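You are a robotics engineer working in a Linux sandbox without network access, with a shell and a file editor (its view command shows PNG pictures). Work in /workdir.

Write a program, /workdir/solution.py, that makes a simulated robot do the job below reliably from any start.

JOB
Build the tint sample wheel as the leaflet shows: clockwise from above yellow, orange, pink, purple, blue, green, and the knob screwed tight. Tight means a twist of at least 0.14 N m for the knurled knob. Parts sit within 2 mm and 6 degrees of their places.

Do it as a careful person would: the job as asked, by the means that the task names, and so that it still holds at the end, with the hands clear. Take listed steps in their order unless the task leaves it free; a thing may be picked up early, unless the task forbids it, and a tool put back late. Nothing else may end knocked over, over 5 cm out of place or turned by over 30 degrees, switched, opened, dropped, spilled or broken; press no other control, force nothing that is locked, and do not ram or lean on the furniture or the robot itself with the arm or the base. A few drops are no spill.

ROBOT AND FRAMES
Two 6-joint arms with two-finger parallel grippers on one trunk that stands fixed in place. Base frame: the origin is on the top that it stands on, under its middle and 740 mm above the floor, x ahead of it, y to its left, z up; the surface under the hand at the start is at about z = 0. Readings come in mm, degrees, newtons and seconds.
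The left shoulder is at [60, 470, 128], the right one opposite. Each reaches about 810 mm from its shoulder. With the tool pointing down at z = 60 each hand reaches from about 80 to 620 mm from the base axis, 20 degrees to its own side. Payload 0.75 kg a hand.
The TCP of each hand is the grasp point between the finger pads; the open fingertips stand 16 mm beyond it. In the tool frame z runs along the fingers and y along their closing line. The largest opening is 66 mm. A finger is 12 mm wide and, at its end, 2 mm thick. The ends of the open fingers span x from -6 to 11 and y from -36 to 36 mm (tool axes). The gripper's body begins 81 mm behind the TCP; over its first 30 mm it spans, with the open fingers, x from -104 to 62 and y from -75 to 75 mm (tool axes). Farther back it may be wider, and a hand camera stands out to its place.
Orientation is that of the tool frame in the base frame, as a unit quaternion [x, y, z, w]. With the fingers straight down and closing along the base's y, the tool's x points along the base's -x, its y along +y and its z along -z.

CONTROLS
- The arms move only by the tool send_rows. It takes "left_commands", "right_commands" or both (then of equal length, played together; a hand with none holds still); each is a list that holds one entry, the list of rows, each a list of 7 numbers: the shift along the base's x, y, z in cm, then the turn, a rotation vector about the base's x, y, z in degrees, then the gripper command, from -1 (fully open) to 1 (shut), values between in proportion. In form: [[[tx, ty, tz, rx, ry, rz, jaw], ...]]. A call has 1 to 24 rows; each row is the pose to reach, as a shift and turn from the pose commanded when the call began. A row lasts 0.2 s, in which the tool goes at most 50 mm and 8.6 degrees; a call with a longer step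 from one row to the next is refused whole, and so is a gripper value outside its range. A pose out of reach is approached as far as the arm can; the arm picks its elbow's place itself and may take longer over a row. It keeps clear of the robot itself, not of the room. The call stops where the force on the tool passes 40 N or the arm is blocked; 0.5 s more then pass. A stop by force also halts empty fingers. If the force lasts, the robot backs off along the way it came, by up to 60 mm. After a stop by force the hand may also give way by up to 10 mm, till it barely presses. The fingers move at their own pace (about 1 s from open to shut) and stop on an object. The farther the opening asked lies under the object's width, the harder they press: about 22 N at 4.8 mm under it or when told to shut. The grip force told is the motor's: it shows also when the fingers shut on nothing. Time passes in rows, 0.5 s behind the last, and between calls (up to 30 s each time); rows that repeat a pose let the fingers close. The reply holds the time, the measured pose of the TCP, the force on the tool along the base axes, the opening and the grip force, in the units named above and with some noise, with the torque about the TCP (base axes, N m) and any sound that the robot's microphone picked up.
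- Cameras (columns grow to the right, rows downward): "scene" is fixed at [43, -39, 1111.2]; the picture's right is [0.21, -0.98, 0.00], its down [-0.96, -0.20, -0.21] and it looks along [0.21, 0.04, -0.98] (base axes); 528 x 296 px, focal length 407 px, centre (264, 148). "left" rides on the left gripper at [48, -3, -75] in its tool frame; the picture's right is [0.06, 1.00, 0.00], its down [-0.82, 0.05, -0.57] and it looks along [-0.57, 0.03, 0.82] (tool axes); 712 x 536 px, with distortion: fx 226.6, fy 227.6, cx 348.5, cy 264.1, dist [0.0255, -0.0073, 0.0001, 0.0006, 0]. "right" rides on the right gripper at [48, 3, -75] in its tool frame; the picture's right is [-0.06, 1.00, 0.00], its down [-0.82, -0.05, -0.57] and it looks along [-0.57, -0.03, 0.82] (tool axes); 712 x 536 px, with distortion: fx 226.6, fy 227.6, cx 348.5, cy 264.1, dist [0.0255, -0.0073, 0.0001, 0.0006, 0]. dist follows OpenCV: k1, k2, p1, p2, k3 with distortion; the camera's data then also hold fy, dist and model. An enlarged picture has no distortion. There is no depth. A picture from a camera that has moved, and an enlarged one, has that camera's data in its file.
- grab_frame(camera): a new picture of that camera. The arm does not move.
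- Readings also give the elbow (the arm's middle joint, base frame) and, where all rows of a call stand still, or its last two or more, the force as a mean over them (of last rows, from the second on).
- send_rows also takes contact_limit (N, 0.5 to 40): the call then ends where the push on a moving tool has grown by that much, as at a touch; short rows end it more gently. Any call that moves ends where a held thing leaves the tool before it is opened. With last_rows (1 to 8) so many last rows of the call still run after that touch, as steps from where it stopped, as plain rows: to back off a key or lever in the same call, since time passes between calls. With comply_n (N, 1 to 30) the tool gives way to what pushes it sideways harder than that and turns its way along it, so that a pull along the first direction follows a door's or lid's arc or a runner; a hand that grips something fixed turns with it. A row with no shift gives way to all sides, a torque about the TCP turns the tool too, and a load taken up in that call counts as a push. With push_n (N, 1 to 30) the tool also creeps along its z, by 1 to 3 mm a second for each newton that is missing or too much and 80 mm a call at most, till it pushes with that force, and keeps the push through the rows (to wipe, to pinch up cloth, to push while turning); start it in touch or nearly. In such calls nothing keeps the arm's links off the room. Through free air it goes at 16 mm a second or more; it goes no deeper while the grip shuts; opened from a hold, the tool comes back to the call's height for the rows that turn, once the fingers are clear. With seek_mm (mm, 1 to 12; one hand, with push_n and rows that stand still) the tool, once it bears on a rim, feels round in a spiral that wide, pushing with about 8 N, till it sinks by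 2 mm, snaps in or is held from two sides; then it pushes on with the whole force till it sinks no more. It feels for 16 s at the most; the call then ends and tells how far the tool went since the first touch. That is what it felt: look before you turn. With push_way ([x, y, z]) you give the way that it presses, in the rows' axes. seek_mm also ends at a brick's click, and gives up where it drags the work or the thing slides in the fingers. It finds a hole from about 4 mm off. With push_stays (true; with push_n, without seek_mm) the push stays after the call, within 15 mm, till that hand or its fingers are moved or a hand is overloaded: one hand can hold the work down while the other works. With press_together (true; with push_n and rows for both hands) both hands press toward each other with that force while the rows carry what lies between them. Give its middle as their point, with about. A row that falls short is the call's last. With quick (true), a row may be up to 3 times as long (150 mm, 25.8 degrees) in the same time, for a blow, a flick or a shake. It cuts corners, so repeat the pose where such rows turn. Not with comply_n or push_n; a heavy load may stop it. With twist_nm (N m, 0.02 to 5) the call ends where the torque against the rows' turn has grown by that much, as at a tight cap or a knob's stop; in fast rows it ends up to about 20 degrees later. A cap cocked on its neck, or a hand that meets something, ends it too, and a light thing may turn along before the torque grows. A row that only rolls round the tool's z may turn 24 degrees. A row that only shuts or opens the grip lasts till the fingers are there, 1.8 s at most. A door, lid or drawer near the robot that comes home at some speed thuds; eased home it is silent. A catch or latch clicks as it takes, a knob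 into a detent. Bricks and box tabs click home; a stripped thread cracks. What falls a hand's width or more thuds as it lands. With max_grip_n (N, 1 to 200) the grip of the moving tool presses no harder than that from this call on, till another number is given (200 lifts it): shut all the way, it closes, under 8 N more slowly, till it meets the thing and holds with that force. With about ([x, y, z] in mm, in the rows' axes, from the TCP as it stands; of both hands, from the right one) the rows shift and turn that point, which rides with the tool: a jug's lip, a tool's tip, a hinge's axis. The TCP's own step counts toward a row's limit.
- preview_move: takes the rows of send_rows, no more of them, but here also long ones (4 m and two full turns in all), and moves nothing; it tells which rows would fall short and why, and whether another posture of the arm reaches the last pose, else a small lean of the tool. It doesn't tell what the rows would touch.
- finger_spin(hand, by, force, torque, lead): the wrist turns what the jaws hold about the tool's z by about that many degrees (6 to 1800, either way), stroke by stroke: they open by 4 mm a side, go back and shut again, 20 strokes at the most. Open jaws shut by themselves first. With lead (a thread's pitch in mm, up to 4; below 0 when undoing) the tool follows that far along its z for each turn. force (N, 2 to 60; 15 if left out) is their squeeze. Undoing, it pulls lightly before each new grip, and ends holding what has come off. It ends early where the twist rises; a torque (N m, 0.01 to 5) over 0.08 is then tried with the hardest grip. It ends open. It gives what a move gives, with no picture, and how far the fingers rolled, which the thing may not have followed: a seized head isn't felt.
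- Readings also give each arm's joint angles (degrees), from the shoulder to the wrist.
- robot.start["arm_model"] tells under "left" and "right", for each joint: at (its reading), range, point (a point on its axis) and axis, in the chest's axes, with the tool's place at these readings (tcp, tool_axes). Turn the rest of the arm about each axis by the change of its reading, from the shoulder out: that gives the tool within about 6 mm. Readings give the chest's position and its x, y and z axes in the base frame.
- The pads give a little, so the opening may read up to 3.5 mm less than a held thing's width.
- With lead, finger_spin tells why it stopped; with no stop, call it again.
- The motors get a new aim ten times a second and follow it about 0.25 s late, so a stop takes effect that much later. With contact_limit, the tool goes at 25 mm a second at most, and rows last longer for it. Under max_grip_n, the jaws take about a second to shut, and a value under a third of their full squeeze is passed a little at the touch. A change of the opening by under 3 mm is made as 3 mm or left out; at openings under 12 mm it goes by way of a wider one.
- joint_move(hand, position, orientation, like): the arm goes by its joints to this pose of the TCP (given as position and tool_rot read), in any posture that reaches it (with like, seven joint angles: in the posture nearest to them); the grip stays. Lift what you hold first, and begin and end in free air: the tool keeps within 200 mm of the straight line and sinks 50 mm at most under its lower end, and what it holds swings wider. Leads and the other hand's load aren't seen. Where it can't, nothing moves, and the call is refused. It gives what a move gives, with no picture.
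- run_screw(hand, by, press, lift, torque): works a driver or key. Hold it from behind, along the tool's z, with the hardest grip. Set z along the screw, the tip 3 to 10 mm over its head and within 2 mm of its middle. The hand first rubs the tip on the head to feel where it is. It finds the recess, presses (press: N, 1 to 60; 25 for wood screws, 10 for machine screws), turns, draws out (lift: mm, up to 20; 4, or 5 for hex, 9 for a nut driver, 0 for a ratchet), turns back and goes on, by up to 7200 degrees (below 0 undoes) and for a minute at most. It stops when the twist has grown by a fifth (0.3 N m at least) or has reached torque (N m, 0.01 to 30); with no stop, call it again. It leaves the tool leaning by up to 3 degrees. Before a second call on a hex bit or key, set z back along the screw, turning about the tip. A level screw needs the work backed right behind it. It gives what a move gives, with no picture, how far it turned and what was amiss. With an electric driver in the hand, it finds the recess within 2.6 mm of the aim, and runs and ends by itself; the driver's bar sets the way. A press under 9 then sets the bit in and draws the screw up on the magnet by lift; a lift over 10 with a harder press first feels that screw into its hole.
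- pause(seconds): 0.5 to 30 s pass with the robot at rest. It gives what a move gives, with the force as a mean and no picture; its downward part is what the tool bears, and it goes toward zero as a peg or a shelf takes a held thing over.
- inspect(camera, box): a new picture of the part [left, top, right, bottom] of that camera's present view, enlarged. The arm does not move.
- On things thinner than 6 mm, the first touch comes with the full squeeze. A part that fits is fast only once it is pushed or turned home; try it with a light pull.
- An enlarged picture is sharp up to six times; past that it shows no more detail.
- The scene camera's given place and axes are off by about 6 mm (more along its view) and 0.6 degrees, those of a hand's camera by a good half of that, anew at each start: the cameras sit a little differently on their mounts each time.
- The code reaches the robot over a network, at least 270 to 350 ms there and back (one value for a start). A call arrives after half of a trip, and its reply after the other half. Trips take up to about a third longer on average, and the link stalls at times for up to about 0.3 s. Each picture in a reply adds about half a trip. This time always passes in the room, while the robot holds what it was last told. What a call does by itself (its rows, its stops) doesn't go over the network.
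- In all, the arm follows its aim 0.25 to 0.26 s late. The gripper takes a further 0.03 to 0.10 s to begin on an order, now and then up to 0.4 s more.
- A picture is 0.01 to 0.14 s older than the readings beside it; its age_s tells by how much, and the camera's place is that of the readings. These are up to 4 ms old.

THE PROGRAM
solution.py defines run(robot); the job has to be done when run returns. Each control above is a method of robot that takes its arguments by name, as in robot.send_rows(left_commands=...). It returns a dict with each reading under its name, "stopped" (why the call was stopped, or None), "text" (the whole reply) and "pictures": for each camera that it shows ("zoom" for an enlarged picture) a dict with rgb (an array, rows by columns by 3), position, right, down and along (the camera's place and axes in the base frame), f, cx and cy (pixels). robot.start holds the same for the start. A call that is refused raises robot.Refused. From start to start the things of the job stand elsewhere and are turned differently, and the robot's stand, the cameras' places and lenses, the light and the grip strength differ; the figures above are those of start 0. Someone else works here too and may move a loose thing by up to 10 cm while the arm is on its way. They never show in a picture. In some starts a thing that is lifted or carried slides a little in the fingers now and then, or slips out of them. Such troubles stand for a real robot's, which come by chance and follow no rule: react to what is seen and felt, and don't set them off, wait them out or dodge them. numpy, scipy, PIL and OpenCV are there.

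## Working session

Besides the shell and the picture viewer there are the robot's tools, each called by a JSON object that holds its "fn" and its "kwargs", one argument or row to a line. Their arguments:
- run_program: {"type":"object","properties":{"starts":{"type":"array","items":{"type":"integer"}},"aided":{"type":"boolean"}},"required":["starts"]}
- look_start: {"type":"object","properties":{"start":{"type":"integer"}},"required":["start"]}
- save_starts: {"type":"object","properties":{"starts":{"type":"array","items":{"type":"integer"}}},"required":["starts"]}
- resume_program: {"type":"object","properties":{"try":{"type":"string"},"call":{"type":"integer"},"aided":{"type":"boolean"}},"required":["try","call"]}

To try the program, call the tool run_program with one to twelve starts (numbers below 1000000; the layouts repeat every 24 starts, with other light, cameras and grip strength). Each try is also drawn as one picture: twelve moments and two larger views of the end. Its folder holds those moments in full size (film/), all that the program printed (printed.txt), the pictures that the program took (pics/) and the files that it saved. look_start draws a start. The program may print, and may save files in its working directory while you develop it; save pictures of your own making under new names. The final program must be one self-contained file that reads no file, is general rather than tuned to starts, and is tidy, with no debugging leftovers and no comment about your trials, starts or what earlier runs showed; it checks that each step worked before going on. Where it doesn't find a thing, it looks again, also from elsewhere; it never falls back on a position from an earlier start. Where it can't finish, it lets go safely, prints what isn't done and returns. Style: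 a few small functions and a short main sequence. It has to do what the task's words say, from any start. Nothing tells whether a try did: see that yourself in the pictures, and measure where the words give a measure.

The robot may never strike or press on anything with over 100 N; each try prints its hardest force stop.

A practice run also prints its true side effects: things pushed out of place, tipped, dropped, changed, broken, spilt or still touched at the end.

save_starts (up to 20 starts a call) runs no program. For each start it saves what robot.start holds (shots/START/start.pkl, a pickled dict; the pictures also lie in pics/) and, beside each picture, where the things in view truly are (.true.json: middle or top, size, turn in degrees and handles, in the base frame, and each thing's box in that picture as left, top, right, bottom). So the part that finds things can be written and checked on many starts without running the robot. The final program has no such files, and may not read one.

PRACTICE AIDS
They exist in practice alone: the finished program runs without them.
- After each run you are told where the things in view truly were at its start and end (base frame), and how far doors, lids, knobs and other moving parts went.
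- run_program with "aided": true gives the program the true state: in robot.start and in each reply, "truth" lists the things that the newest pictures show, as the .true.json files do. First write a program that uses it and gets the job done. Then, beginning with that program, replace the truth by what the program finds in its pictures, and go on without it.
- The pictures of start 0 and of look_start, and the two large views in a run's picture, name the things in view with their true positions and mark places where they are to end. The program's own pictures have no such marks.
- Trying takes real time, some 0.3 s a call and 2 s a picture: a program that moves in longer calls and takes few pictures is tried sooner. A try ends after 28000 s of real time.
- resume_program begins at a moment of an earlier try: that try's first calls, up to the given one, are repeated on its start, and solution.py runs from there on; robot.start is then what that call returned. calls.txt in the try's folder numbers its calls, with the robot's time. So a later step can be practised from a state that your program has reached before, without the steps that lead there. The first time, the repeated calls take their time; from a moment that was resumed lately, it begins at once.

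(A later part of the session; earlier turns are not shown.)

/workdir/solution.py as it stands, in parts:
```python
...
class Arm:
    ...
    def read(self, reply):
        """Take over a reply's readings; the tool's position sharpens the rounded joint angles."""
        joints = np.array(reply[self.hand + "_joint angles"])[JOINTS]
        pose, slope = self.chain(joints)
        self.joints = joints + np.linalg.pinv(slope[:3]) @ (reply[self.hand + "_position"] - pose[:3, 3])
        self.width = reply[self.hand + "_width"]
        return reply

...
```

```bash
cd /workdir && sed -n 480,900p solution.py
```

```text
        turn = to + self.side * self.joints[5]
        legs = int(abs(turn) / 170) + 1
        shares = np.linspace(0, 1 / legs, int(abs(turn) / legs / 18) + 2)[1:]
        for _ in range(legs):
            reply = self.send(np.outer(shares, np.r_[-sink * UP, turn * self.aim[:3, 2]]))
        return -self.aim[:3, 2] @ reply[self.hand + "_moment"]

    def follow(self, path):
        """Move through a list of joint angles, making up for the friction where a joint turns back."""
        start, first, lag = self.chain(self.joints + self.lag)[0], self.joints, self.lag
        rows = []
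        for before, joints in zip([first, *path], path):
            way = np.sign(joints - before) * (abs(joints - before) > 0.004)
            lag = np.where(way != 0, way * np.maximum(way * lag, 0.5 * SLACK), lag)
            rows.append(gap(start, self.chain(joints + lag)[0]))
        self.send(rows)
        slid = (abs(self.joints - first) > 0.15) & (np.sign(self.joints - first) == np.sign(lag))
        self.lag = np.where(slid, np.sign(lag) * SLACK, np.clip(lag + path[-1] - self.joints, -SLACK, SLACK))

    def route(self, pose, pace):
        """Joint angles along a straight line to the pose, easing in and out."""
        start, first, last = self.tool, self.joints, self.joints_needed(pose)
        length = max(norm(gap(start, pose)[:3]) / pace, abs(last - first).max() / 6, norm(gap(start, pose)[3:]) / 6)
        for count in range(int(1.4 * length) + 1, 200, 3):
            path = []
            for share in 0.5 - 0.5 * np.cos(np.linspace(0, np.pi, count + 1)[1:]):
                blend = first + share * (last - first)
                joints = self.joints_for(at(self.tool_at(blend), start[:3, 3] + share * gap(start, pose)[:3]), blend)
                path.append(blend if joints is None else joints)
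            poses = [start] + [self.tool_at(joints) for joints in path]
            if all(norm(step[:3]) < 38 and norm(step[3:]) < 6.5 for step in map(gap, poses, poses[1:])):
                return path
        raise Trouble("there is no smooth way to a pose")

    def go(self, pose, pace=35):
        path = self.route(pose, pace)
        if min(map(self.elbow_room, path)) < min(0, self.elbow_room(self.joints) - 2):
            raise Trouble("there is no room for the elbow")
        for leg in np.array_split(path + path[-1:], len(path) // 22 + 1):
            self.follow(leg)

    def bend(self, joints, tip, point):
        """Joint angles that bring a tip of the tool to a point without the two stickiest joints."""
        slope = np.linalg.pinv(self.chain(joints)[1][:3, 2:5], 0.03)
        for _ in range(4):
            joints = joints + np.r_[0, 0, slope @ (point - apply(self.tool_at(joints), tip)), 0]
        return joints

    def nudge(self, tip, point):
        change = self.bend(self.joints, tip, point) - self.joints
        self.follow(self.joints + np.outer([0.5, 1, 1], change / max(1, norm(change) / 8)))

    def centre(self, tip, point):
        """Bring a tip of the tool to a point close by."""
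        for tried in range(14):
            miss = apply(self.tool, tip) - point
            if norm(miss * [1, 1, 0.3]) < 0.5 + 0.04 * tried:
                break
            self.nudge(tip, point)

    def lower(self, goal, tip, height):
        """Come down the last bit of height in steps that keep a tip in line; give the height left over."""
        point, pressed = apply(goal, tip), []
        self.go(self.tool_at(self.bend(self.joints_needed(goal), tip, point + height * UP)))
        for _ in range(14):
            *aside, left = apply(self.tool, tip) - point
            if left < 0.7 or len(pressed) == 4:
                break
            step = min(left, 1.5 if pressed or norm(aside) > 0.9 else 3)
            self.nudge(tip, point + (left - step) * UP)
            sunk = left - (apply(self.tool, tip) - point)[2]
            pressed = pressed + [step] if sunk < 0.4 else []
        return (apply(self.tool, tip) - point)[2]

    def open_to(self, width):
        self.jaw = float(np.clip(1 - width / 33, -1, 1))
        self.follow([self.joints] * 2)

    def look(self, point, radius, *hiding):
        """An enlarged picture of what lies within a radius of a point, behind the things that hide some of it."""
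        local = apply(inv(self.tool @ self.eye), point + radius * np.vstack([np.eye(3), -np.eye(3)]) * [1, 1, 0.5])
        size = np.array(self.lens["rgb"].shape[1::-1])
        pixels = self.lens["f"] * local[:, :2] / np.maximum(local[:, 2:], 20) + [self.lens["cx"], self.lens["cy"]]
        half = np.minimum(max((np.ptp(pixels, axis=0) / size).max() * 1.1, 1 / 6), 1) * size / 2
        middle = np.clip((pixels.min(0) + pixels.max(0)) / 2, half, size - half)
        box = [int(value) for value in (*(middle - half), *(middle + half))]
        picture = self.robot.inspect(camera=self.hand, box=box)["pictures"]["zoom"]
        joints = self.solve(camera_pose(picture) @ inv(self.mount), self.joints)
        return View(picture, self.tool_at(joints) @ self.eye, self.screen(), hiding, joints, self.cast)

    def screen(self):
        """A test for points that the fingers hide from the camera as the hand stands now."""
        into_tool, eye, half = inv(self.tool), self.eye[:3, 3], self.width / 2

        def hidden(points):
            ray = apply(into_tool, points) - eye
            share = (np.sign(ray[..., 1]) * half - eye[1]) / (ray[..., 1] + 1e-9)
            x, back = eye[0] + share * ray[..., 0], 17 - eye[2] - share * ray[..., 2]
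            return (share < 1) & (back > 0) & (x < 10 + 0.42 * back) & (x > -4 - 0.3 * back)
        return hidden


def camera_pose(picture):
    return from_axes(picture["position"], [picture["right"], picture["down"], picture["along"]])


# ---------------------------------------------------------------- calibration

# The views of the foot: distance, shift to the side, and the hand's lean, roll and spin.
SURVEY = [(250, 0, 0, 0, 0), (210, 45, 0, 0, 0), (210, 0, 0, 0, 60), (210, 0, 0, 15, 0), (210, 0, 20, 0, 0),
          (210, -45, 0, 0, 0), (210, 0, 0, -15, 0), (210, 0, 0, 0, -60), (210, 0, 0, 0, 0)]
USUAL_ERRORS = np.r_[0.01, [2] * 5, [4] * 3, [0.5] * 3, 3, 0.6, 0.6]  # the size to expect of each of Arm.errors


def vantage(point, distance, turned):
    """The tool pose, turned like the given one, that shows a point clear of the fingers."""
    return at(turned, point - turned[:3, :3] @ [48 - 0.1 * distance, 0, distance - 75])


def adjust(arm, sightings, fingers, foot):
    """Fit the arm's errors and the foot's place to all edges seen so far; give the place and the mean miss."""
    spread = np.r_[USUAL_ERRORS, 30, 30]

    def misses(values):
        arm.errors, result = values[:15], []
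        for view, (points, normals, found) in sightings + fingers:
            tool = arm.tool_at(view.joints)
            view.pose = tool @ arm.eye
            points = points + foot + [*values[15:], 0] if len(result) < len(sightings) else apply(tool, points)
            result.append(((view.pixels(points) - found) * normals).sum(1) / view.scale(points[0]))
        return np.concatenate(result)

    values = least_squares(lambda values: np.r_[misses(values) / 0.3, 2 * values / spread], np.r_[arm.errors, 0, 0],
                           loss="soft_l1", x_scale=spread, ftol=1e-4).x
    return foot + [*values[15:], 0], abs(misses(values)).mean()


def survey(arm, foot, distance, aside, lean, roll, spin):
    """Go to one of the views of the foot, leaning more if it is out of reach."""
    way = bearing(foot - arm.shoulder)
    for more in range(0, 31, 5):
        turned = pointing(foot, way, arm.lean + lean + more) @ frame(turn=(roll, 0, 0)) @ frame(turn=(0, 0, spin))
        pose = vantage(foot + aside * compass(way + 90), distance, turned)
        if arm.reaches(pose):
            break
    arm.go(pose)


def colour_cast(views, foot):
    """The tint that the foot, which is grey, has in some pictures."""
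    ring = foot + 10 * UP + np.multiply.outer([25, 35, 45], compass(np.arange(0, 360, 15)))
    grey = np.median([sample(view.rgb, view.pixels(ring)) for view in views], axis=(0, 1, 2))
    return grey / grey.mean()


def calibrate(arm, foot):
    """Work out the arm's errors from pictures of the foot and of its own fingertips; give the foot's place."""
    sightings = []
    for tried, station in enumerate(SURVEY):
        survey(arm, foot, *station)
        doubt = 12 if len(sightings) > 2 else 40
        view = arm.look(foot, 55 + doubt)
        guesses = [frame(foot + height * UP) for height in np.arange(-doubt / 2, doubt / 2 + 1, 3)]
        _, support, edges = locate(view, FOOT, guesses, doubt)
        if support > 0.6:
            sightings.append((view, edges))
            foot, _ = adjust(arm, sightings, [], foot)
        if tried - len(sightings) >= 2 or norm(arm.errors / USUAL_ERRORS) > 18:
            raise Trouble("this is not the foot")
    view = arm.look(apply(arm.tool, [0, 0, 10]), 48)
    view.screen = None
    _, support, edges = refine(view, Fingertips(), arm.tool, firm=[0.05] * 3 + [3] * 3)
    foot, miss = adjust(arm, sightings, [(view, edges)] if support > 0.5 else [], foot)
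    if miss > 0.35 or norm(arm.errors / USUAL_ERRORS) > 9:
        raise Trouble("the pictures of the foot disagree")
    arm.cast = colour_cast([view for view, _ in sightings], foot)
    return foot


# ---------------------------------------------------------------- choosing poses

CROSSING = 140  # the height at which a hand carries a part clear of the post
BODY = np.array([(-104, -75, -135), (62, 75, -81)])  # the gripper's body, from corner to corner
HULL = [*itertools.product(*BODY.T), *itertools.product((-45, 45), (-45, 45), [-230])]


def room_around(pose):
    """The distances of the hand from the table, the stand, the side walls and the leaflet."""
    hull = apply(pose, HULL)
    x, y, z = (hull - STAND.home).T
    post = apply(inv(pose) @ STAND.pose, POST_TOP * UP)
    return np.r_[z - 20 - 30 * (norm((hull - STAND.pose[:3, 3])[:, :2]) < 130), 595 - abs(hull[:, 1]),
                 np.maximum(150 + 0.5 * z - x, abs(y + 40) - 260), norm(post - np.clip(post, *BODY)) - 12]


def crowding(arm, joints):
    """How far the hand comes into the zones round the camera's mast and the arm's own base."""
    pose = arm.chain(joints)[0]
    mast = [80, 125, 80] - norm(apply(pose, [(0, 0, 0), (-30, 0, -96), (0, 0, -200)])[:, :2])
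    base = 180 - norm(apply(pose, [(0, 23, -48), (0, -23, -48)]) - [*arm.shoulder[:2], 33])
    return max(0, *mast, *base)


def strain(arm, pose):
    """How near a pose comes to the joints' limits and to the room: 0 if easy, over 100 if hardly to be used."""
    joints = arm.joints_for(pose)
    if joints is None:
        return np.inf
    margins = np.r_[joints - arm.limits[:, 0], arm.limits[:, 1] - joints, 2 * (joints[[2, 4]] - [20, 8]),
                    arm.elbow_room(joints) - 8, room_around(pose)]
    return 100 * np.exp(-margins.min() / 6) + 2 * crowding(arm, joints) + 2 * ((joints[[3, 5]] / 90) ** 2).sum()


def outward(arm, pose):
    """The shift away from the shoulder that lets the hand rise without the elbow swinging back."""
    offset = (apply(pose, [0, 0, -200]) - arm.shoulder) * [1, 1, 0]
    return offset * max(0, 270 / norm(offset) - 1)


def above(arm, pose):
    """The pose lifted clear of what lies around it."""
    return moved(pose, max(0, (75 if outward(arm, pose).any() else CROSSING) - pose[2, 3]) * UP)


def effort(arm, pose):
    return strain(arm, pose) + strain(arm, above(arm, pose))


def easiest(arm, poses, extra=0):
    """Of the poses that the arm can take, the one with the least effort and extra cost."""
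    efforts = np.array([effort(arm, pose) for pose in poses])
    for index in [index for index in np.argsort(efforts + extra) if efforts[index] < 200][:80]:
        if arm.allows(above(arm, poses[index]), poses[index]):
            return poses[index]
    raise Trouble("there is no room for the hand")


def travel(arm, pose):
    """Up, out, across, in and down."""
    start, end = (moved(each, outward(arm, each) + max(0, CROSSING - each[2, 3]) * UP) for each in (arm.tool, pose))
    for stop in (above(arm, arm.tool), start, end, above(arm, pose), pose):
        if abs(gap(arm.tool, stop)).max() > 8:
            arm.go(stop)


def park(arm):
    travel(arm, pointing((335, 440 * arm.side, 250), 0))


def view_from_above(arm, point, distance, radius, *hiding):
    """Go where a point is seen a little from the side, and take a picture."""
    way = bearing(point - arm.shoulder)
    turns = list(itertools.product(range(-140, 141, 35), (20, 10, 0)))
    poses = [vantage(point, distance, pointing(point, way + yaw, lean)) for yaw, lean in turns]
    travel(arm, easiest(arm, poses, [abs(lean - 20) + 6 * CHANCE.random() for _, lean in turns]))
    return arm.look(point, radius, *hiding)


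# ---------------------------------------------------------------- finding the parts

STATIONS = [[(300, 420), (290, 240), (270, 70)],
            [(380, 470), (350, 310), (230, 170), (330, 120)]]  # x, and y towards the arm's own side


def likeness(part, rgb):
    """How well colours suit a part, from 0 to 1."""
    hue, saturation, value = np.moveaxis(cv2.cvtColor(np.float32(rgb) / 255, cv2.COLOR_RGB2HSV), -1, 0)
    vivid = saturation * (value + 0.25)
    if part.hue is not None:
        return np.exp(-(((hue - part.hue + 180) % 360 - 180) / 18) ** 2) * np.clip(vivid / 0.45, 0, 1) ** 2
    return np.exp(-(vivid / 0.27) ** 2 - ((value - np.clip(value, *part.shades)) / 0.35) ** 2)


def resting(points):
    """The points at about the height at which a loose part would be seen there."""
    on_wheel = STAND.holes and norm((points - STAND.pose[:3, 3])[..., :2]) < WHEEL.radius
    return points * [1, 1, 0] + np.where(on_wheel, 58, 20)[..., None] * UP


def candidates(view, part):
    """Places in an overview with a closed contour of the part's size and colour, and their scores."""
    step = max(1.0, part.radius / 25)
    grid = resting(np.moveaxis(np.mgrid[20:620:step, -600:600:step, 0:1], 0, -1)[:, :, 0])
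    seen, tones = view.shows(grid), sample(view.tone, view.pixels(grid))
    dy, dx = (cv2.Sobel(tones, cv2.CV_32F, *way) / 8 for way in ((1, 0), (0, 1)))
    size, rims = int(1.25 * part.radius / step) + 1, []
    for x, y, _ in compass(np.arange(0, 360, 22.5)):
        across, along = norm(dx * x + dy * y), norm(dy * x - dx * y)
        edge = np.where(seen, np.maximum(across - along, 0) / (across + 6), 0.2).astype(np.float32)
        ends = np.rint(size + np.outer([0.8, 1.2], [y, x]) * part.radius / step).astype(int)
        spoke = cv2.line(np.zeros((2 * size + 1,) * 2, np.uint8), *ends.tolist(), 1)
        rims.append(cv2.dilate(edge, spoke, borderType=cv2.BORDER_REPLICATE))
    colour = cv2.blur(likeness(part, view.colours(grid)) * seen, (int(1.3 * size),) * 2)
    score = np.sort(rims, axis=0)[1:10].mean(0) * colour * seen
    peaks = (score == cv2.dilate(score, np.ones((2 * size,) * 2))) & (score > 0.02)
    return list(zip(score[peaks], grid[peaks]))


def overview(arm, x, y):
    point = np.array([x, y * arm.side, 0.0])
    travel(arm, vantage(point, 350, pointing(point, -90 * arm.side)))
    return arm.look(point, 180, *[STAND] * (STAND.pose is not None))


def promise(part, spot):
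    """The weight of a lead: halved for each look there in vain, and on the wheel if the part was never carried."""
    return 0.5 ** (sum(norm(spot - old) < 25 for old in part.false_leads) + (spot[2] > WHEEL.seat and not part.grasps))


def leads(arm, part):
    """Places to look for a part: where it was last, then what old and ever newer overviews suggest."""
    if part.pose is not None:
        yield part.middle()
    for stations in [None] * bool(arm.overviews) + STATIONS:
        if stations:
            arm.overviews = [overview(arm, x, y) for x, y in stations]
        found = [(score * promise(part, spot), spot)
                 for view in arm.overviews for score, spot in candidates(view, part)]
        found.sort(key=lambda each: -each[0])
        tried = []
        for score, spot in found:
            if score > 0.4 * found[0][0] and all(norm(spot - other) > 25 for other in tried):
                tried.append(spot)
                yield spot
                part.false_leads.append(spot)
                if len(tried) == (4 if stations else 2):
                    break


def postures(part, spot):
    """The ways in which a part may be resting at a spot."""
    tilts = [(0, 0), (180, 0), *itertools.product((12, 24, 36), range(0, 360, 30))]
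    if part.radius < 25:
        tilts += [*itertools.product([90], range(0, 360, 12)), *itertools.product((150, 165), range(0, 360, 30))]
    turns = [frame(turn=tilt * compass(way)) @ frame(turn=(0, 0, yaw))
             for tilt, way in tilts for yaw in (range(0, 60, 10) if part.holes else [0])]
    on_stand = int(norm((spot - STAND.pose[:3, 3])[:2]) < 95)
    flat, tilted = [0, 9, 18] + [36, 44, 54, 70, 82] * on_stand, [0, 12] + [44] * on_stand  # the heights it may rest at
    return [at(turn, (spot - part.middle(turn)) * [1, 1, 0] + (level - part.lowest(turn)) * UP)
            for turn in turns for level in (flat if abs(turn[2, 2]) > 0.99 else tilted)]


def looks_right(view, part, pose):
    """Whether the part at this pose would have its own colour rather than that of a lens."""
    colours = view.colours(part.patch(pose))
    rivals = [likeness(lens, colours).mean() for lens in LENSES if lens is not part]
    return likeness(part, colours).mean() > max(0.1, *rivals)


def examine(arm, part, spot):
    """Take a close look at a spot; give the picture, the part's best pose in it and the support for that."""
    highest = POST_TOP + 5 if norm((spot - STAND.pose[:3, 3])[:2]) < 110 else 26
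    try:
        view = view_from_above(arm, spot, 165 + part.radius, part.radius + 30, STAND)
    except Trouble:
        return None, None, 0
    pose, support, _ = locate(view, part, postures(part, spot), 24,
                              lambda pose: -5 < part.lowest(pose) < highest and looks_right(view, part, pose))
    if 0.3 < support < part.sure:  # a fit that began far off may settle only on a second go
        pose, support, _ = refine(view, part, pose)
    return view, pose, support


def find(arm, part):
    """Search for a part and measure its pose; give the picture that shows it."""
    for spot in leads(arm, part):
        for _ in range(3):
            view, pose, support = examine(arm, part, spot)
            if support > part.sure:
                part.pose = pose
                return view
            if support < 0.45:
                break
            spot = part.middle(pose)
    raise Trouble("it was not found")


def colour_match(view, pose):
    """How well the fitted lenses show their colours if the stand has this pose."""
    patches = {lens: lens.patch(pose @ frame(STAND.places[lens])) for lens in LENSES if lens in STAND.places}
    return sum((likeness(lens, view.colours(patch)) * view.shows(patch)).mean() for lens, patch in patches.items())


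def sight_stand(view, reach):
    """Measure the stand anew, if the picture shows it. Only the colours tell a turn from hole to hole."""
    yaws = range(-30, 30, 6) if STAND.holes else [0]
    pose, support, edges = locate(view, STAND, [STAND.pose @ frame(turn=(0, 0, yaw)) for yaw in yaws], reach,
                                  lambda pose: abs(pose[2, 3]) < 3.5 and pose[2, 2] > 0.998, [0.05] * 3 + [1, 1, 0.05])
    if support < 0.4 or len(edges[0]) < 60:
        return False
    turns = [pose @ frame(turn=(0, 0, yaw)) for yaw in range(0, 360, 60)]
    STAND.pose = max(turns, key=lambda turn: colour_match(view, turn) + 0.5 * (turn is turns[0]))
    return True


def find_stand(arm):
    """Look for the stand ever farther from where it was; a fallen part may hide it."""
    for reach in (20, 60, 110):
        if sight_stand(view_from_above(arm, apply(STAND.pose, 30 * UP), 240 + reach, 95 + reach), reach):
            break


def prepare(arm):
    """Find the foot and calibrate the arm on it; give the foot's place."""
    for spot in itertools.chain(leads(arm, FOOT), leads(arm, FOOT)):
        try:
            STAND.home = calibrate(arm, spot * [1, 1, 0])
        except Trouble:
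            arm.errors = np.zeros(15)
            continue
        FOOT.pose = STAND.pose = frame(STAND.home)
        return STAND.home
    raise Trouble("the foot was not found")


def align(feet):
    """Turn each arm about its shoulder until both agree on the foot; feet tells where each arm saw it."""
    def places(headings):
        return [apply(frame(arm.shoulder, heading * UP), foot - arm.shoulder)
                for (arm, foot), heading in zip(feet.items(), headings)]
```

```bash
cd /workdir && sed -n 900,1295p solution.py
```

```text
    headings = least_squares(lambda headings: np.subtract(*places(headings)), [0, 0], bounds=(-6, 6)).x
    STAND.home = places(headings)[-1]
    STAND.pose = frame(STAND.home)
    for arm, heading in zip(feet, headings):
        arm.heading = heading
        for view in arm.overviews:
            view.pose, view.cast = arm.tool_at(view.joints) @ arm.eye, arm.cast


# ---------------------------------------------------------------- handling the parts

PAD = np.array([2.5, 0, 11])  # the middle of the pads that comes to bear, in the tool's frame
FINGERS = np.array([(x, side, 16 - back) for back in range(0, 66, 5) for side in (-1, 1)
                    for x in (-4 - 0.3 * back, 10 + 0.42 * back)])  # points along their edges
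YAWS = range(0, 360, 15)
LEANS = (0, 10, -10, 20, -20, 30, 45,  # of the fingers against the axis of a part that is upright,
         -50, 65, -70, 90, -90, 110, -110, 135, 148, 165, 180, 195)  # on its side or upside down


def place_of(part):
    """Where a part belongs, in the stand's frame."""
    return part.seat * UP + (HOLES[LENSES.index(part)] if part in LENSES else 0)


def ends(part):
    """The part's pose with x along its slope; also end over end, where that makes no difference."""
    if part.holes:
        return [part.pose]
    axis = part.pose[:3, 2]
    poses = [(part.pose[:3, 3], axis), (apply(part.pose, part.height * UP), -axis)][:3 - len(part.tiers)]
    return [frame(origin, swing(UP, axis) * (np.radians(angle(UP, axis)) * part.radius > 1.5))
            @ frame(turn=(0, 0, bearing(axis))) for origin, axis in poses]


def grip(part, yaw, lean):
    """The tool's pose in the frame of a part that it holds."""
    turned = pointing((0, 0, 0), yaw, lean)
    pad = abs(compass(lean)) @ [5, 5.5, 0]
    return at(turned, (part.floor + pad if abs(lean) <= 90 else part.height - 1 - pad) * UP - apply(turned, PAD))


def seatings(part, load):
    """The tool poses that would put a part, held like this, in its place."""
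    return [frame(apply(STAND.pose, place_of(part)), (0, 0, yaw)) @ inv(load) for yaw in YAWS]


def placing_effort(arm, part, load):
    slant = angle(load[:3, 2], -UP)
    if slant > 35:
        return np.inf
    return min(effort(arm, pose) for pose in seatings(part, load)[::2]) + 0.1 * slant


def meets_wheel(pose, opening):
    """Whether the fingers would touch the wheel at this pose or on their last bit down to it."""
    points = apply(inv(STAND.pose) @ pose, FINGERS * [1, opening / 2, 1])
    return STAND.holes and ((norm(points[:, :2]) < WHEEL.radius + 2) & (abs(points[:, 2] - 32) < 8)).any()


def way_out(part):
    """The shift that draws a part out from under the wheel's rim, if it has fallen there."""
    offset = (part.middle() - STAND.pose[:3, 3]) * [1, 1, 0]
    if not STAND.holes or part.middle()[2] > WHEEL.seat:
        return 0 * offset
    return offset * max(0, (WHEEL.radius + part.radius + 15) / norm(offset) - 1)


def plan_grasp(arm, part, view, opening):
    """The grasp that best keeps the fingers off other things and lets the hand go on to the stand."""
    clutter, poses, costs = clutter_map(view, part), [], []
    prints = np.mgrid[-6:12, part.width / 2 + 2:opening / 2 + 6, 16:17].reshape(3, -1).T
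    prints = np.array([prints, prints * [1, -1, 1]])
    for lean in LEANS:
        onward = min(placing_effort(arm, part, inv(grip(part, 0, lean))), 60 + (lean / 7) ** 2)
        for end, yaw in itertools.product(ends(part), YAWS):
            pose = end @ grip(part, yaw, lean)
            tips = apply(pose, [(3, opening / 2, 16), (3, -opening / 2, 16)])
            if pose[2, 2] < -0.69 and tips[:, 2].min() > part.lowest(part.pose) - 1 and not meets_wheel(pose, opening):
                crowded = sample(clutter, view.pixels(apply(pose, prints))).mean()
                tried = sum(np.exp(-(norm(gap(old, pose)) / 25) ** 2) for old in part.grasps)
                poses.append(pose)
                costs.append(onward + 300 * pose[2, 1] ** 2 + 200 * crowded + 25 * tried + 3 * CHANCE.random())
    if not poses:
        raise Trouble("there is no way to grip it")
    return easiest(arm, poses, costs)


def pick(arm, part, view):
    opening = min(66, part.width + 18)
    goal, out = plan_grasp(arm, part, view, opening), way_out(part)
    part.grasps.append(goal)
    arm.open_to(opening)
    travel(arm, moved(goal, out + 40 * UP))
    view = arm.look(part.middle(), part.radius + 12, STAND)
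    pose, support, _ = locate(view, part, [part.pose], 8, firm=[0.05] * 3 + [3, 3, 0.05])
    if support < 0.55 or norm(part.middle(pose) - part.middle()) > 14:
        raise Trouble("it is no longer where it was")
    goal, part.pose = moved(goal, part.middle(pose) - part.middle()), pose
    if arm.lower(goal, PAD, 12) > 3:
        raise Trouble("the fingers met something")
    arm.open_to(0)
    if not -4.5 < arm.width - part.width < 2.5:
        raise Trouble("the fingers did not close on it")
    arm.held, arm.load = part, inv(arm.tool) @ min(ends(part), key=lambda end: end[:3, 2] @ goal[:3, 2])
    if out.any():
        part.grasps.append(moved(goal, out))
        arm.go(moved(arm.tool, out + 4 * UP), pace=10)
    arm.go(above(arm, arm.tool), pace=20)


def measure_load(arm, part):
    """See how the part sits in the fingers."""
    if arm.width < part.width / 2:
        raise Trouble("it slipped from the fingers")
    view = arm.look(part.middle(arm.tool @ arm.load), part.radius + 8)
    guesses = [arm.tool @ frame(PAD + slide * UP, (0, tilt, 0)) @ frame(-PAD) @ arm.load
               for tilt in range(-20, 21, 10) for slide in (-3, 0, 3, 6)]
    part.pose, support, _ = locate(view, part, guesses, 6)
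    if support < 0.5:
        raise Trouble("it cannot be made out in the fingers")
    arm.load = inv(arm.tool) @ part.pose


def release(arm, part):
    part.pose, arm.held = arm.tool @ arm.load, None
    arm.open_to(part.width + 10)
    arm.go(above(arm, arm.tool), pace=20)


def set_down(arm, part):
    """Put the part on a free spot between the robot and the stand, as nearly upright as the grasp allows."""
    stand = STAND.pose[:3, 3] * [1, 1, 0]
    spots = stand + 165 * compass(180 - arm.side * np.arange(-30, 51, 10))
    view = view_from_above(arm, spots[4], 280, 170)
    room = np.mgrid[-1:1:15j, -1:1:15j, 0:1].reshape(3, -1).T * (part.radius + 25)
    crowded = sample(clutter_map(view), view.pixels(spots[:, None] + room)).mean(1)
    closing = frame(turn=(0, 0, bearing(inv(arm.load)[:3, 1]) - 90))
    poses, costs = [part.grasps[-1]], [400]  # failing all else, it goes back where it was lifted
    for index, tilt, yaw in itertools.product(crowded.argsort()[:3], [*range(-24, 25, 8), 96, -96, 180], YAWS):
        turned = frame(turn=(0, 0, yaw)) @ frame(turn=(0, tilt, 0)) @ inv(closing)
        poses.append(at(turned, spots[index] - part.lowest(turned) * UP) @ inv(arm.load))
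        costs.append(abs(tilt) + 300 * (crowded[index] - crowded.min()) + 20 * CHANCE.random())
    goal = easiest(arm, poses, costs)
    travel(arm, moved(goal, 30 * UP))
    if arm.lower(goal, arm.load[:3, 3], 14) > 15:
        raise Trouble("it cannot be set down there")
    release(arm, part)


def insert(arm, part):
    """Line the part up over its hole or the post and lower it in. Gives the tool's pose with the part seated."""
    mouth, depth = (part.seat + 5, 3.8) if part in LENSES else (POST_TOP, 6)
    for _ in range(4):
        travel(arm, moved(easiest(arm, seatings(part, arm.load)), (mouth + 24 - part.seat) * UP))
        measure_load(arm, part)
        if placing_effort(arm, part, arm.load) > 150:
            raise Trouble("it has turned in the fingers")
        view = arm.look(apply(STAND.pose, 30 * UP), 100 if STAND.holes else 65, part)
        if not sight_stand(view, 8) and part is not WHEEL:
            raise Trouble("the stand is no longer where it was")
        level = moved(part.pose, turn=swing(part.pose[:3, 2], STAND.pose[:3, 2]))
        entry, seat = (at(level, apply(STAND.pose, place_of(part) + rise * UP)) @ inv(arm.load)
                       for rise in (mouth - depth - part.seat, 0))
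        if arm.lower(entry, arm.load[:3, 3], depth + 7) < depth - 2:
            return seat
    raise Trouble("it does not go in")


def put_in_place(arm, part):
    seat = insert(arm, part)
    if part not in (*LENSES, KNOB):
        arm.go(seat, pace=10)
    release(arm, part)
    STAND.places[part] = place_of(part)
    if part is WHEEL:
        turn = bearing((inv(STAND.pose) @ part.pose)[:3, 0])
        STAND.pose = STAND.pose @ frame(turn=(0, 0, (turn + 30) % 60 - 30))


def is_seated(arm, part):
    """Look, twice if in doubt, whether a part that was put on the stand sits where it belongs."""
    for _ in range(2 if part in STAND.places else 0):
        STAND.places[part] = place_of(part)
        found = sight_stand(view_from_above(arm, apply(STAND.pose, 35 * UP), 225, 100 if STAND.holes else 65), 10)
        seat = STAND.pose @ frame(STAND.places.pop(part))
        view = arm.look(part.middle(seat), part.radius + 10, STAND)
        pose, support, _ = locate(view, part, [seat], 3, lambda pose: looks_right(view, part, pose))
        if found and support > part.sure and norm(part.middle(pose) - part.middle(seat)) < 2.2 \
                and np.radians(angle(pose[:3, 2], seat[:3, 2])) * part.radius < 1.6:
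            STAND.places[part] = place_of(part)
            return True
    return False


def fit(arm, part):
    """Fetch a part and put it on, until it is seen to sit in its place. Tells whether it had to be touched."""
    for turn in range(6):
        if is_seated(arm, part):
            return turn > 0
        pick(arm, part, find(arm, part))
        if placing_effort(arm, part, arm.load) < 120:
            put_in_place(arm, part)
        else:
            measure_load(arm, part)
            set_down(arm, part)
    raise Trouble("it does not stay in its place")


def take_off(arm, part):
    """Lift a part off the post and put it aside."""
    STAND.places.pop(part, None)
    view = find(arm, part)
    if norm((part.middle() - STAND.pose[:3, 3])[:2]) < WHEEL.radius:
        pick(arm, part, view)
        measure_load(arm, part)
        set_down(arm, part)


# ---------------------------------------------------------------- screwing the knob down

TIGHT = 0.14  # N m
PITCH = 1.25
SCREWED_DOWN = 74.6  # the height of the knob's underside when it bears on the washer
STROKE = 160  # the wrist turns from -STROKE to STROKE
PINCH = 8 * UP  # where the middle of the knurled rim is held, in the tool's frame
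RIM = 10 * UP  # that middle, in the knob's frame


def sight_knob(arm, reach):
    """Measure the knob on the post; give how far it still has to go down."""
    guesses = [frame([*STAND.pose[:2, 3], height]) for height in np.linspace(SCREWED_DOWN, KNOB.seat, 5)]
    pose, support, _ = locate(arm.look(apply(guesses[2], RIM), KNOB.radius + 4 + reach), KNOB, guesses, reach)
    if support < 0.6:
        raise Trouble("it cannot be made out on the post")
    KNOB.pose, STAND.pose = pose, at(STAND.pose, [*pose[:2, 3], STAND.pose[2, 3]])
    return pose[2, 3] - SCREWED_DOWN


def take_hold(arm):
    arm.centre(PINCH, apply(KNOB.pose, RIM))
    arm.open_to(0)
    if abs(arm.width - KNOB.width) > 3:
        raise Trouble("the fingers did not close on it")


def wind_back(arm, way):
    """Let go and turn the wrist back for a stroke down (way 1) or up (-1); give how far the knob is from down."""
    arm.open_to(52)
    if angle(arm.tool[:3, 2], -UP) > 2:  # a tilted hand would walk the foot along
        reach_for_knob(arm)
    arm.roll(-way * STROKE)
    return sight_knob(arm, 7)


def quick_stroke(arm, way):
    take_hold(arm)
    arm.roll(way * STROKE, sink=way * PITCH)


def feeling_stroke(arm):
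    """Turn in small steps till the knob resists firmly or the fingers slip; give the twist that it bore."""
    angles = np.arange(5 - STROKE, STROKE + 1, 5)
    friction = np.mean([arm.roll(each) for each in angles[:8]])
    take_hold(arm)
    twists = [0, 0]
    for each in angles[8:]:
        twists.append(arm.roll(each, sink=PITCH * 5 / 360) - friction)
        means = np.convolve(twists, np.ones(3) / 3, "valid")
        if means[-1] > 1.7 * TIGHT or (means[:-6] > 0.75 * TIGHT).any():
            break
    return means.max()


def reach_for_knob(arm):
    """Bring the open hand down round the knob, in line with the post."""
    STAND.places.pop(KNOB, None)
    upright = pointing((0, 0, 0), bearing(STAND.pose[:3, 3] - arm.shoulder))
    travel(arm, at(upright, apply(STAND.pose, 145 * UP)))
    arm.open_to(52)
    arm.take_aim()
    sight_knob(arm, 16)
    arm.lower(at(upright, apply(KNOB.pose, RIM) - apply(upright, PINCH)), PINCH, 14)


def screw_down(arm, knob):
    """Screw the knob down stroke by stroke, until it is felt to be tight and seen to be down."""
    reach_for_knob(arm)
    twists = []
    for _ in range(16):
        to_go = wind_back(arm, 1)
        if to_go < 1.3 and sum(twist for twist in twists if twist > TIGHT) > 1.5 * TIGHT:  # once amply, or twice
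            STAND.places[knob] = SCREWED_DOWN * UP
            return arm.go(above(arm, arm.tool), pace=20)
        if to_go > 2:
            quick_stroke(arm, 1)
        else:
            twists.append(feeling_stroke(arm))
    raise Trouble("it does not get tight")


def unscrew(arm, knob):
    """Undo the knob until it sits loose on the end of the post."""
    reach_for_knob(arm)
    heights = []
    for _ in range(16):
        heights.append(SCREWED_DOWN + wind_back(arm, -1))
        if sum(height > knob.seat - PITCH for height in heights) == 3:
            return arm.go(above(arm, arm.tool), pace=20)
        quick_stroke(arm, -1)
    raise Trouble("it does not come loose")


# ---------------------------------------------------------------- the job

def back_off(arm):
    """Put down whatever the hand holds, and raise it."""
    if arm.held and arm.width > 8:
        set_down(arm, arm.held)
    elif arm.held:
        arm.held.pose = frame(resting(arm.tool[:3, 3]) - arm.held.middle(np.eye(4)))
        arm.held, arm.overviews = None, []
    if arm.jaw > 0.9:
        arm.open_to(arm.width + 16)
    travel(arm, above(arm, arm.tool))


def carry_out(step, part, arm, other):
    """Do a step, starting afresh after each mishap; the other arm gets a turn, too."""
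    for attempt, (worker, idler) in enumerate([(arm, other)] * 4 + [(other, arm), (arm, other)] * 2):
        try:
            if attempt:
                back_off(idler)
                back_off(worker)
            park(idler)
            if attempt:
                find_stand(worker)
            return step(worker, part) or attempt > 0
        except (Trouble, arm.robot.Refused) as trouble:
            print(f"{part.name}: {trouble}")
    raise Trouble(f"the {part.name} could not be fitted")


def fit_lenses(arm, other):
    """Go round the wheel until a whole round finds every lens in its hole."""
    for _ in range(4):
        if not any([carry_out(fit, lens, arm, other) for lens in LENSES]):
            return
    raise Trouble("the lenses do not stay in their holes")


def close_up(arm, other):
    """Put the keeper, washer and knob on and tighten; tell whether all is still in place beneath the knob."""
    for part in (KEEPER, WASHER, KNOB):
        carry_out(fit, part, arm, other)
    carry_out(screw_down, KNOB, arm, other)
    return KNOB.pose[2, 3] > SCREWED_DOWN - WASHER.height / 2 and all(is_seated(arm, lens) for lens in LENSES)


def open_up(arm, other):
    """Undo the knob and put it aside with the washer and the keeper."""
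    carry_out(unscrew, KNOB, arm, other)
    for part in (KNOB, WASHER, KEEPER):
        carry_out(take_off, part, arm, other)


def build(left, right):
    feet = {}
    for arm, other in ((right, left), (left, right)):
        park(other)
        feet[arm] = prepare(arm)
    align(feet)
    for part in (SLEEVE, WHEEL):
        carry_out(fit, part, left, right)
    for attempt in range(3):
        if attempt:
            open_up(right, left)
        fit_lenses(right, left)
        if close_up(right, left):
            return park(right)
        print("A part has left its place under the knob.")
    raise Trouble("the parts do not stay in their places")


def run(robot):
    left, right = Arm(robot, "left"), Arm(robot, "right")
    try:
        build(left, right)
    except (Trouble, robot.Refused) as trouble:
        missing = [part.name for part in PARTS if part not in STAND.places]
        print(f"Stopped: {trouble}. Not fitted: {', '.join(missing)}.")
        for arm in (left, right):
            try:
                back_off(arm)
            except (Trouble, robot.Refused):
                arm.open_to(66)
```

```bash
cd /workdir && cat build.py && for f in src/*.py; do python3 - "$f" <<'E'
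import sys
p=sys.argv[1]; s=open(p).read(); t=s.rstrip("\n")+"\n"
if s!=t: open(p,"w").write(t); print("trimmed",p)
E
done; python3 build.py; python3 - <<'E'
import re
s=open('/workdir/solution.py').read()
print(len(re.findall(r"\n{4,}",s)), s.count("\n"))
import ast
t=ast.parse(s)
names=[n.name for n in ast.walk(t) if isinstance(n,(ast.FunctionDef,ast.ClassDef))]
for n in names:
    if len(re.findall(r"\b"+n+r"\b",s))<2: print("unused",n)
for n in t.body:
    if isinstance(n,ast.Assign):
        for x in ast.walk(n.targets[0]):
            if isinstance(x,ast.Name) and len(re.findall(r"\b"+x.id+r"\b",s))<2: print("unused",x.id)
E
python3 -m pyflakes solution.py 2>&1 | head; cp solution.py /tmp/clean_v5.py; rm -rf /tmp/src_v5; cp -r src /tmp/src_v5; md5sum solution.py
```

```text
import sys,glob
src=''.join(open(f).read().rstrip('\n')+'\n\n\n' for f in sorted(glob.glob('/workdir/src/*.py'))).rstrip('\n')+'\n'
for f in sys.argv[1:]: src+='\n\n'+open(f).read()
open('/workdir/solution.py','w').write(src)
compile(src,'solution.py','exec')
print(len(src.splitlines()),'lines')
trimmed src/a_geometry.py
trimmed src/d_arm.py
1295 lines
1 1295
unused run
python3.13: No module named pyflakes
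f4e5b3ba691742cab7ac3bdc092ca1f2  solution.py
```

```bash
cd /workdir && grep -n -B6 -A3 "^# -* pictures" solution.py | cat -A | cut -c1-100; head -5 src/c_*.py | cat -A | cut -c1-80; ls src
```

```text
201-PARTS = [FOOT, SLEEVE, WHEEL, *LENSES, KEEPER, WASHER, KNOB]$
202-STAND = Stand()$
203-$
204-$
205-$
206-$
207:# ---------------------------------------------------------------- pictures$
208-$
209-class View:$
210-    """An enlarged hand-camera picture, with the camera's pose in the room and the joint angles 
$
$
# ---------------------------------------------------------------- pictures$
$
class View:$
a_geometry.py
b_parts.py
c_view.py
d_arm.py
e_calibrate.py
f_plan.py
g_search.py
h_handle.py
h_knob.py
i_main.py
```

```bash
cd /workdir && sed -i '1,2d' src/c_view.py && python3 build.py && python3 -c "
import re;s=open('solution.py').read();print(len(re.findall(r'\n{4,}',s)))" && diff /tmp/clean_v5.py solution.py; cp solution.py /tmp/clean_v5.py; rm -rf /tmp/src_v5; cp -r src /tmp/src_v5; md5sum solution.py
```

```text
1293 lines
0
205,206d204
< 
< 
9e20907d8cd7190639704b4b34a05d26  solution.py
```

{"fn": "run_program", "kwargs": {
  "starts": [84,85,86,87,88,107]
}}

```text
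start 84: the program ran to its end; ended at 1173 s after 697 calls; force stops 0; side effects: none; picture: runs/056_start84/film.png
truly, at the start (base frame, mm): spacer sleeve middle [237.0, 141.0, 23.0], turned 125.0 degrees; lens wheel middle [242.0, 326.0, 25.0], turned 11.0 degrees; yellow sample lens middle [348.0, -332.0, 21.0], turned -80.0 degrees; orange sample lens middle [225.0, -234.0, 16.0], turned 164.0 degrees; pink sample lens middle [324.0, -418.0, 21.0], turned -67.0 degrees; purple sample lens middle [252.0, -445.0, 16.0], turned 147.0 degrees; blue sample lens middle [410.0, -461.0, 15.0], turned 121.0 degrees; green sample lens middle [258.0, -330.0, 21.0], turned 85.0 degrees; keeper disc middle [424.0, -249.0, 20.0], turned -80.0 degrees; nylon washer middle [441.0, -340.0, 22.0], turned -80.0 degrees; knurled knob middle [494.0, -425.0, 20.0], turned -29.0 degrees; wheel foot middle [359.0, -45.0, 45.0], turned -90.0 degrees; right tint wheel parts board middle [367.0, -328.0, 12.0], turned -80.0 degrees; tint wheel leaflet middle [585.0, 62.0, 133.0], turned -87.0 degrees; left tint wheel parts board middle [288.0, 277.0, 12.0], turned -77.0 degrees
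truly, at the end (base frame, mm): spacer sleeve middle [362.0, -60.0, 25.0], turned 160.0 degrees; lens wheel middle [362.0, -59.0, 45.0], turned 1.0 degrees; yellow sample lens middle [419.0, -90.0, 45.0], turned -110.0 degrees; orange sample lens middle [363.0, -123.0, 45.0], turned 23.0 degrees; pink sample lens middle [308.0, -91.0, 45.0], turned -99.0 degrees; purple sample lens middle [307.0, -27.0, 45.0], turned -98.0 degrees; blue sample lens middle [361.0, 5.0, 45.0], turned -176.0 degrees; green sample lens middle [417.0, -26.0, 45.0], turned 37.0 degrees; keeper disc middle [362.0, -59.0, 62.0], turned -63.0 degrees; nylon washer middle [362.0, -59.0, 72.0], turned -106.0 degrees; knurled knob middle [362.0, -59.0, 83.0], turned 2.0 degrees; right tint wheel parts board middle [363.0, -326.0, 12.0], turned -80.0 degrees; left tint wheel parts board middle [288.0, 277.0, 12.0], turned -77.0 degrees; wheel foot middle [362.0, -59.0, 45.0], turned -104.0 degrees

start 85: the program ran to its end; ended at 1344 s after 811 calls; force stops 0; side effects: none; picture: runs/056_start85/film.png
truly, at the start (base frame, mm): spacer sleeve middle [148.0, 136.0, 12.0], turned -76.0 degrees; lens wheel middle [312.0, 204.0, 27.0], turned -78.0 degrees; yellow sample lens middle [297.0, -302.0, 21.0], turned -93.0 degrees; orange sample lens middle [198.0, -408.0, 21.0], turned -145.0 degrees; pink sample lens middle [311.0, -412.0, 21.0], turned 112.0 degrees; purple sample lens middle [145.0, -271.0, 9.0], turned -111.0 degrees; blue sample lens middle [449.0, -404.0, 15.0], turned 122.0 degrees; green sample lens middle [147.0, -204.0, 9.0], turned -6.0 degrees; keeper disc middle [391.0, -240.0, 20.0], turned -93.0 degrees; nylon washer middle [386.0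, -332.0, 22.0], turned -93.0 degrees; knurled knob middle [307.0, -224.0, 20.0], turned -47.0 degrees; wheel foot middle [309.0, -45.0, 45.0], turned -90.0 degrees; left tint wheel parts board middle [298.0, 183.0, 12.0], turned -78.0 degrees; tint wheel leaflet middle [569.0, -28.0, 133.0], turned -89.0 degrees; right tint wheel parts board middle [317.0, -304.0, 12.0], turned -93.0 degrees
truly, at the end (base frame, mm): lens wheel middle [309.0, -46.0, 45.0], turned -63.0 degrees; yellow sample lens middle [363.0, -81.0, 45.0], turned -100.0 degrees; orange sample lens middle [306.0, -110.0, 45.0], turned -168.0 degrees; pink sample lens middle [252.0, -75.0, 45.0], turned 84.0 degrees; purple sample lens middle [255.0, -11.0, 45.0], turned -172.0 degrees; blue sample lens middle [313.0, 18.0, 45.0], turned 156.0 degrees; green sample lens middle [366.0, -17.0, 45.0], turned -52.0 degrees; keeper disc middle [309.0, -46.0, 62.0], turned -84.0 degrees; nylon washer middle [309.0, -46.0, 72.0], turned -116.0 degrees; knurled knob middle [309.0, -46.0, 83.0], turned -84.0 degrees; right tint wheel parts board middle [316.0, -304.0, 12.0], turned -93.0 degrees; left tint wheel parts board middle [296.0, 184.0, 12.0], turned -78.0 degrees

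start 86: the program ran to its end; ended at 1154 s after 693 calls; force stops 0; side effects: none; picture: runs/056_start86/film.png
truly, at the start (base frame, mm): spacer sleeve middle [198.0, 102.0, 23.0], turned 86.0 degrees; lens wheel middle [339.0, 148.0, 25.0], turned 20.0 degrees; yellow sample lens middle [279.0, -318.0, 21.0], turned -86.0 degrees; orange sample lens middle [208.0, -223.0, 21.0], turned 111.0 degrees; pink sample lens middle [278.0, -428.0, 21.0], turned 95.0 degrees; purple sample lens middle [118.0, -335.0, 9.0], turned -82.0 degrees; blue sample lens middle [274.0, -240.0, 21.0], turned -86.0 degrees; green sample lens middle [188.0, -359.0, 21.0], turned 2.0 degrees; keeper disc middle [365.0, -244.0, 20.0], turned -86.0 degrees; nylon washer middle [370.0, -337.0, 22.0], turned -86.0 degrees; knurled knob middle [380.0, -425.0, 20.0], turned 71.0 degrees; right tint wheel parts board middle [299.0, -316.0, 12.0], turned -86.0 degrees; left tint wheel parts board middle [289.0, 183.0, 12.0], turned -76.0 degrees; tint wheel leaflet middle [575.0, -100.0, 133.0], turned -90.0 degrees; wheel foot middle [309.0, -45.0, 45.0], turned -90.0 degrees; red tape gun middle [223.0, 829.0, 29.0], turned 10.0 degrees
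truly, at the end (base frame, mm): lens wheel middle [311.0, -53.0, 45.0], turned 3.0 degrees; yellow sample lens middle [367.0, -82.0, 45.0], turned -132.0 degrees; orange sample lens middle [314.0, -118.0, 45.0], turned 28.0 degrees; pink sample lens middle [257.0, -88.0, 45.0], turned 64.0 degrees; purple sample lens middle [254.0, -24.0, 45.0], turned -10.0 degrees; blue sample lens middle [307.0, 11.0, 45.0], turned -81.0 degrees; green sample lens middle [364.0, -18.0, 45.0], turned 72.0 degrees; keeper disc middle [311.0, -54.0, 62.0], turned -102.0 degrees; nylon washer middle [311.0, -54.0, 72.0], turned -104.0 degrees; knurled knob middle [311.0, -53.0, 83.0], turned 21.0 degrees; right tint wheel parts board middle [299.0, -316.0, 12.0], turned -86.0 degrees; left tint wheel parts board middle [289.0, 183.0, 12.0], turned -76.0 degrees; tint wheel leaflet middle [575.0, -100.0, 133.0], turned -90.0 degrees

start 87: the program ran to its end; ended at 1266 s after 759 calls; force stops 0; side effects: none; picture: runs/056_start87/film.png
truly, at the start (base frame, mm): spacer sleeve middle [171.0, 112.0, 11.0], turned -6.0 degrees; lens wheel middle [329.0, 398.0, 21.0], turned -91.0 degrees; yellow sample lens middle [418.0, -415.0, 21.0], turned 39.0 degrees; orange sample lens middle [240.0, -266.0, 21.0], turned 119.0 degrees; pink sample lens middle [303.0, -422.0, 21.0], turned -96.0 degrees; purple sample lens middle [174.0, -387.0, 9.0], turned 42.0 degrees; blue sample lens middle [321.0, -206.0, 21.0], turned 47.0 degrees; green sample lens middle [270.0, -327.0, 21.0], turned -83.0 degrees; keeper disc middle [422.0, -240.0, 20.0], turned -83.0 degrees; nylon washer middle [434.0, -332.0, 22.0], turned -83.0 degrees; knurled knob middle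 [486.0, -378.0, 20.0], turned -78.0 degrees; wheel foot middle [359.0, -45.0, 45.0], turned -90.0 degrees; right tint wheel parts board middle [361.0, -316.0, 12.0], turned -83.0 degrees; tint wheel leaflet middle [623.0, -6.0, 133.0], turned -90.0 degrees; left tint wheel parts board middle [344.0, 273.0, 12.0], turned -93.0 degrees
truly, at the end (base frame, mm): spacer sleeve middle [359.0, -45.0, 25.0], turned 20.0 degrees; lens wheel middle [358.0, -45.0, 45.0], turned -150.0 degrees; yellow sample lens middle [422.0, -45.0, 45.0], turned 16.0 degrees; orange sample lens middle [390.0, -100.0, 45.0], turned 164.0 degrees; pink sample lens middle [326.0, -101.0, 45.0], turned -115.0 degrees; purple sample lens middle [294.0, -45.0, 45.0], turned 157.0 degrees; blue sample lens middle [326.0, 11.0, 45.0], turned 17.0 degrees; green sample lens middle [390.0, 10.0, 45.0], turned -57.0 degrees; keeper disc middle [359.0, -45.0, 62.0], turned -93.0 degrees; nylon washer middle [359.0, -45.0, 72.0], turned -112.0 degrees; knurled knob middle [359.0, -45.0, 83.0], turned -113.0 degrees; right tint wheel parts board middle [361.0, -316.0, 12.0], turned -83.0 degrees; left tint wheel parts board middle [344.0, 273.0, 12.0], turned -93.0 degrees

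start 88: the program ran to its end; ended at 1274 s after 768 calls; force stops 0; side effects: none; picture: runs/056_start88/film.png
truly, at the start (base frame, mm): spacer sleeve middle [149.0, 194.0, 11.0], turned 126.0 degrees; lens wheel middle [306.0, 333.0, 25.0], turned -4.0 degrees; yellow sample lens middle [249.0, -364.0, 21.0], turned 15.0 degrees; orange sample lens middle [221.0, -293.0, 21.0], turned -159.0 degrees; pink sample lens middle [359.0, -389.0, 21.0], turned -29.0 degrees; purple sample lens middle [143.0, -360.0, 9.0], turned -114.0 degrees; blue sample lens middle [294.0, -225.0, 21.0], turned -90.0 degrees; green sample lens middle [137.0, -222.0, 9.0], turned 167.0 degrees; keeper disc middle [384.0, -234.0, 20.0], turned -90.0 degrees; nylon washer middle [384.0, -327.0, 22.0], turned -90.0 degrees; knurled knob middle [295.0, -439.0, 10.0], turned -46.0 degrees; right tint wheel parts board middle [314.0, -303.0, 12.0], turned -90.0 degrees; left tint wheel parts board middle [325.0, 284.0, 12.0], turned -95.0 degrees; red tape gun middle [223.0, 829.0, 29.0], turned 10.0 degrees; wheel foot middle [309.0, -45.0, 45.0], turned -90.0 degrees
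truly, at the end (base frame, mm): lens wheel middle [310.0, -47.0, 45.0], turned -32.0 degrees; yellow sample lens middle [374.0, -50.0, 45.0], turned 3.0 degrees; orange sample lens middle [340.0, -103.0, 45.0], turned -114.0 degrees; pink sample lens middle [276.0, -102.0, 45.0], turned -39.0 degrees; purple sample lens middle [246.0, -45.0, 45.0], turned -41.0 degrees; blue sample lens middle [279.0, 9.0, 45.0], turned -128.0 degrees; green sample lens middle [343.0, 7.0, 45.0], turned 123.0 degrees; keeper disc middle [310.0, -47.0, 62.0], turned -74.0 degrees; nylon washer middle [310.0, -47.0, 72.0], turned -129.0 degrees; knurled knob middle [310.0, -47.0, 83.0], turned 101.0 degrees; right tint wheel parts board middle [312.0, -304.0, 12.0], turned -90.0 degrees; left tint wheel parts board middle [325.0, 284.0, 12.0], turned -95.0 degrees

start 107: the program ran to its end; ended at 1270 s after 783 calls; force stops 0; side effects: none; picture: runs/056_start107/film.png
truly, at the start (base frame, mm): spacer sleeve middle [185.0, 193.0, 16.0], turned -80.0 degrees; lens wheel middle [339.0, 251.0, 27.0], turned -85.0 degrees; yellow sample lens middle [442.0, -353.0, 17.0], turned 175.0 degrees; orange sample lens middle [151.0, -332.0, 9.0], turned 29.0 degrees; pink sample lens middle [326.0, -437.0, 21.0], turned 176.0 degrees; purple sample lens middle [231.0, -459.0, 16.0], turned -132.0 degrees; blue sample lens middle [276.0, -360.0, 21.0], turned -57.0 degrees; green sample lens middle [196.0, -215.0, 21.0], turned 77.0 degrees; keeper disc middle [379.0, -257.0, 20.0], turned -90.0 degrees; nylon washer middle [379.0, -350.0, 22.0], turned -90.0 degrees; knurled knob middle [428.0, -443.0, 20.0], turned 176.0 degrees; right tint wheel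 parts board middle [309.0, -325.0, 12.0], turned -90.0 degrees; left tint wheel parts board middle [322.0, 232.0, 12.0], turned -85.0 degrees
truly, at the end (base frame, mm): lens wheel middle [310.0, -45.0, 45.0], turned -91.0 degrees; yellow sample lens middle [374.0, -46.0, 45.0], turned -132.0 degrees; orange sample lens middle [341.0, -101.0, 45.0], turned -28.0 degrees; pink sample lens middle [277.0, -100.0, 45.0], turned 148.0 degrees; purple sample lens middle [246.0, -44.0, 45.0], turned 22.0 degrees; blue sample lens middle [278.0, 11.0, 45.0], turned -86.0 degrees; green sample lens middle [343.0, 10.0, 45.0], turned 60.0 degrees; keeper disc middle [310.0, -45.0, 62.0], turned -58.0 degrees; nylon washer middle [310.0, -44.0, 72.0], turned -117.0 degrees; knurled knob middle [309.0, -45.0, 83.0], turned -91.0 degrees; right tint wheel parts board middle [308.0, -325.0, 12.0], turned -90.0 degrees; left tint wheel parts board middle [321.0, 233.0, 12.0], turned -85.0 degrees
yellow lens: it is no longer where it was
```

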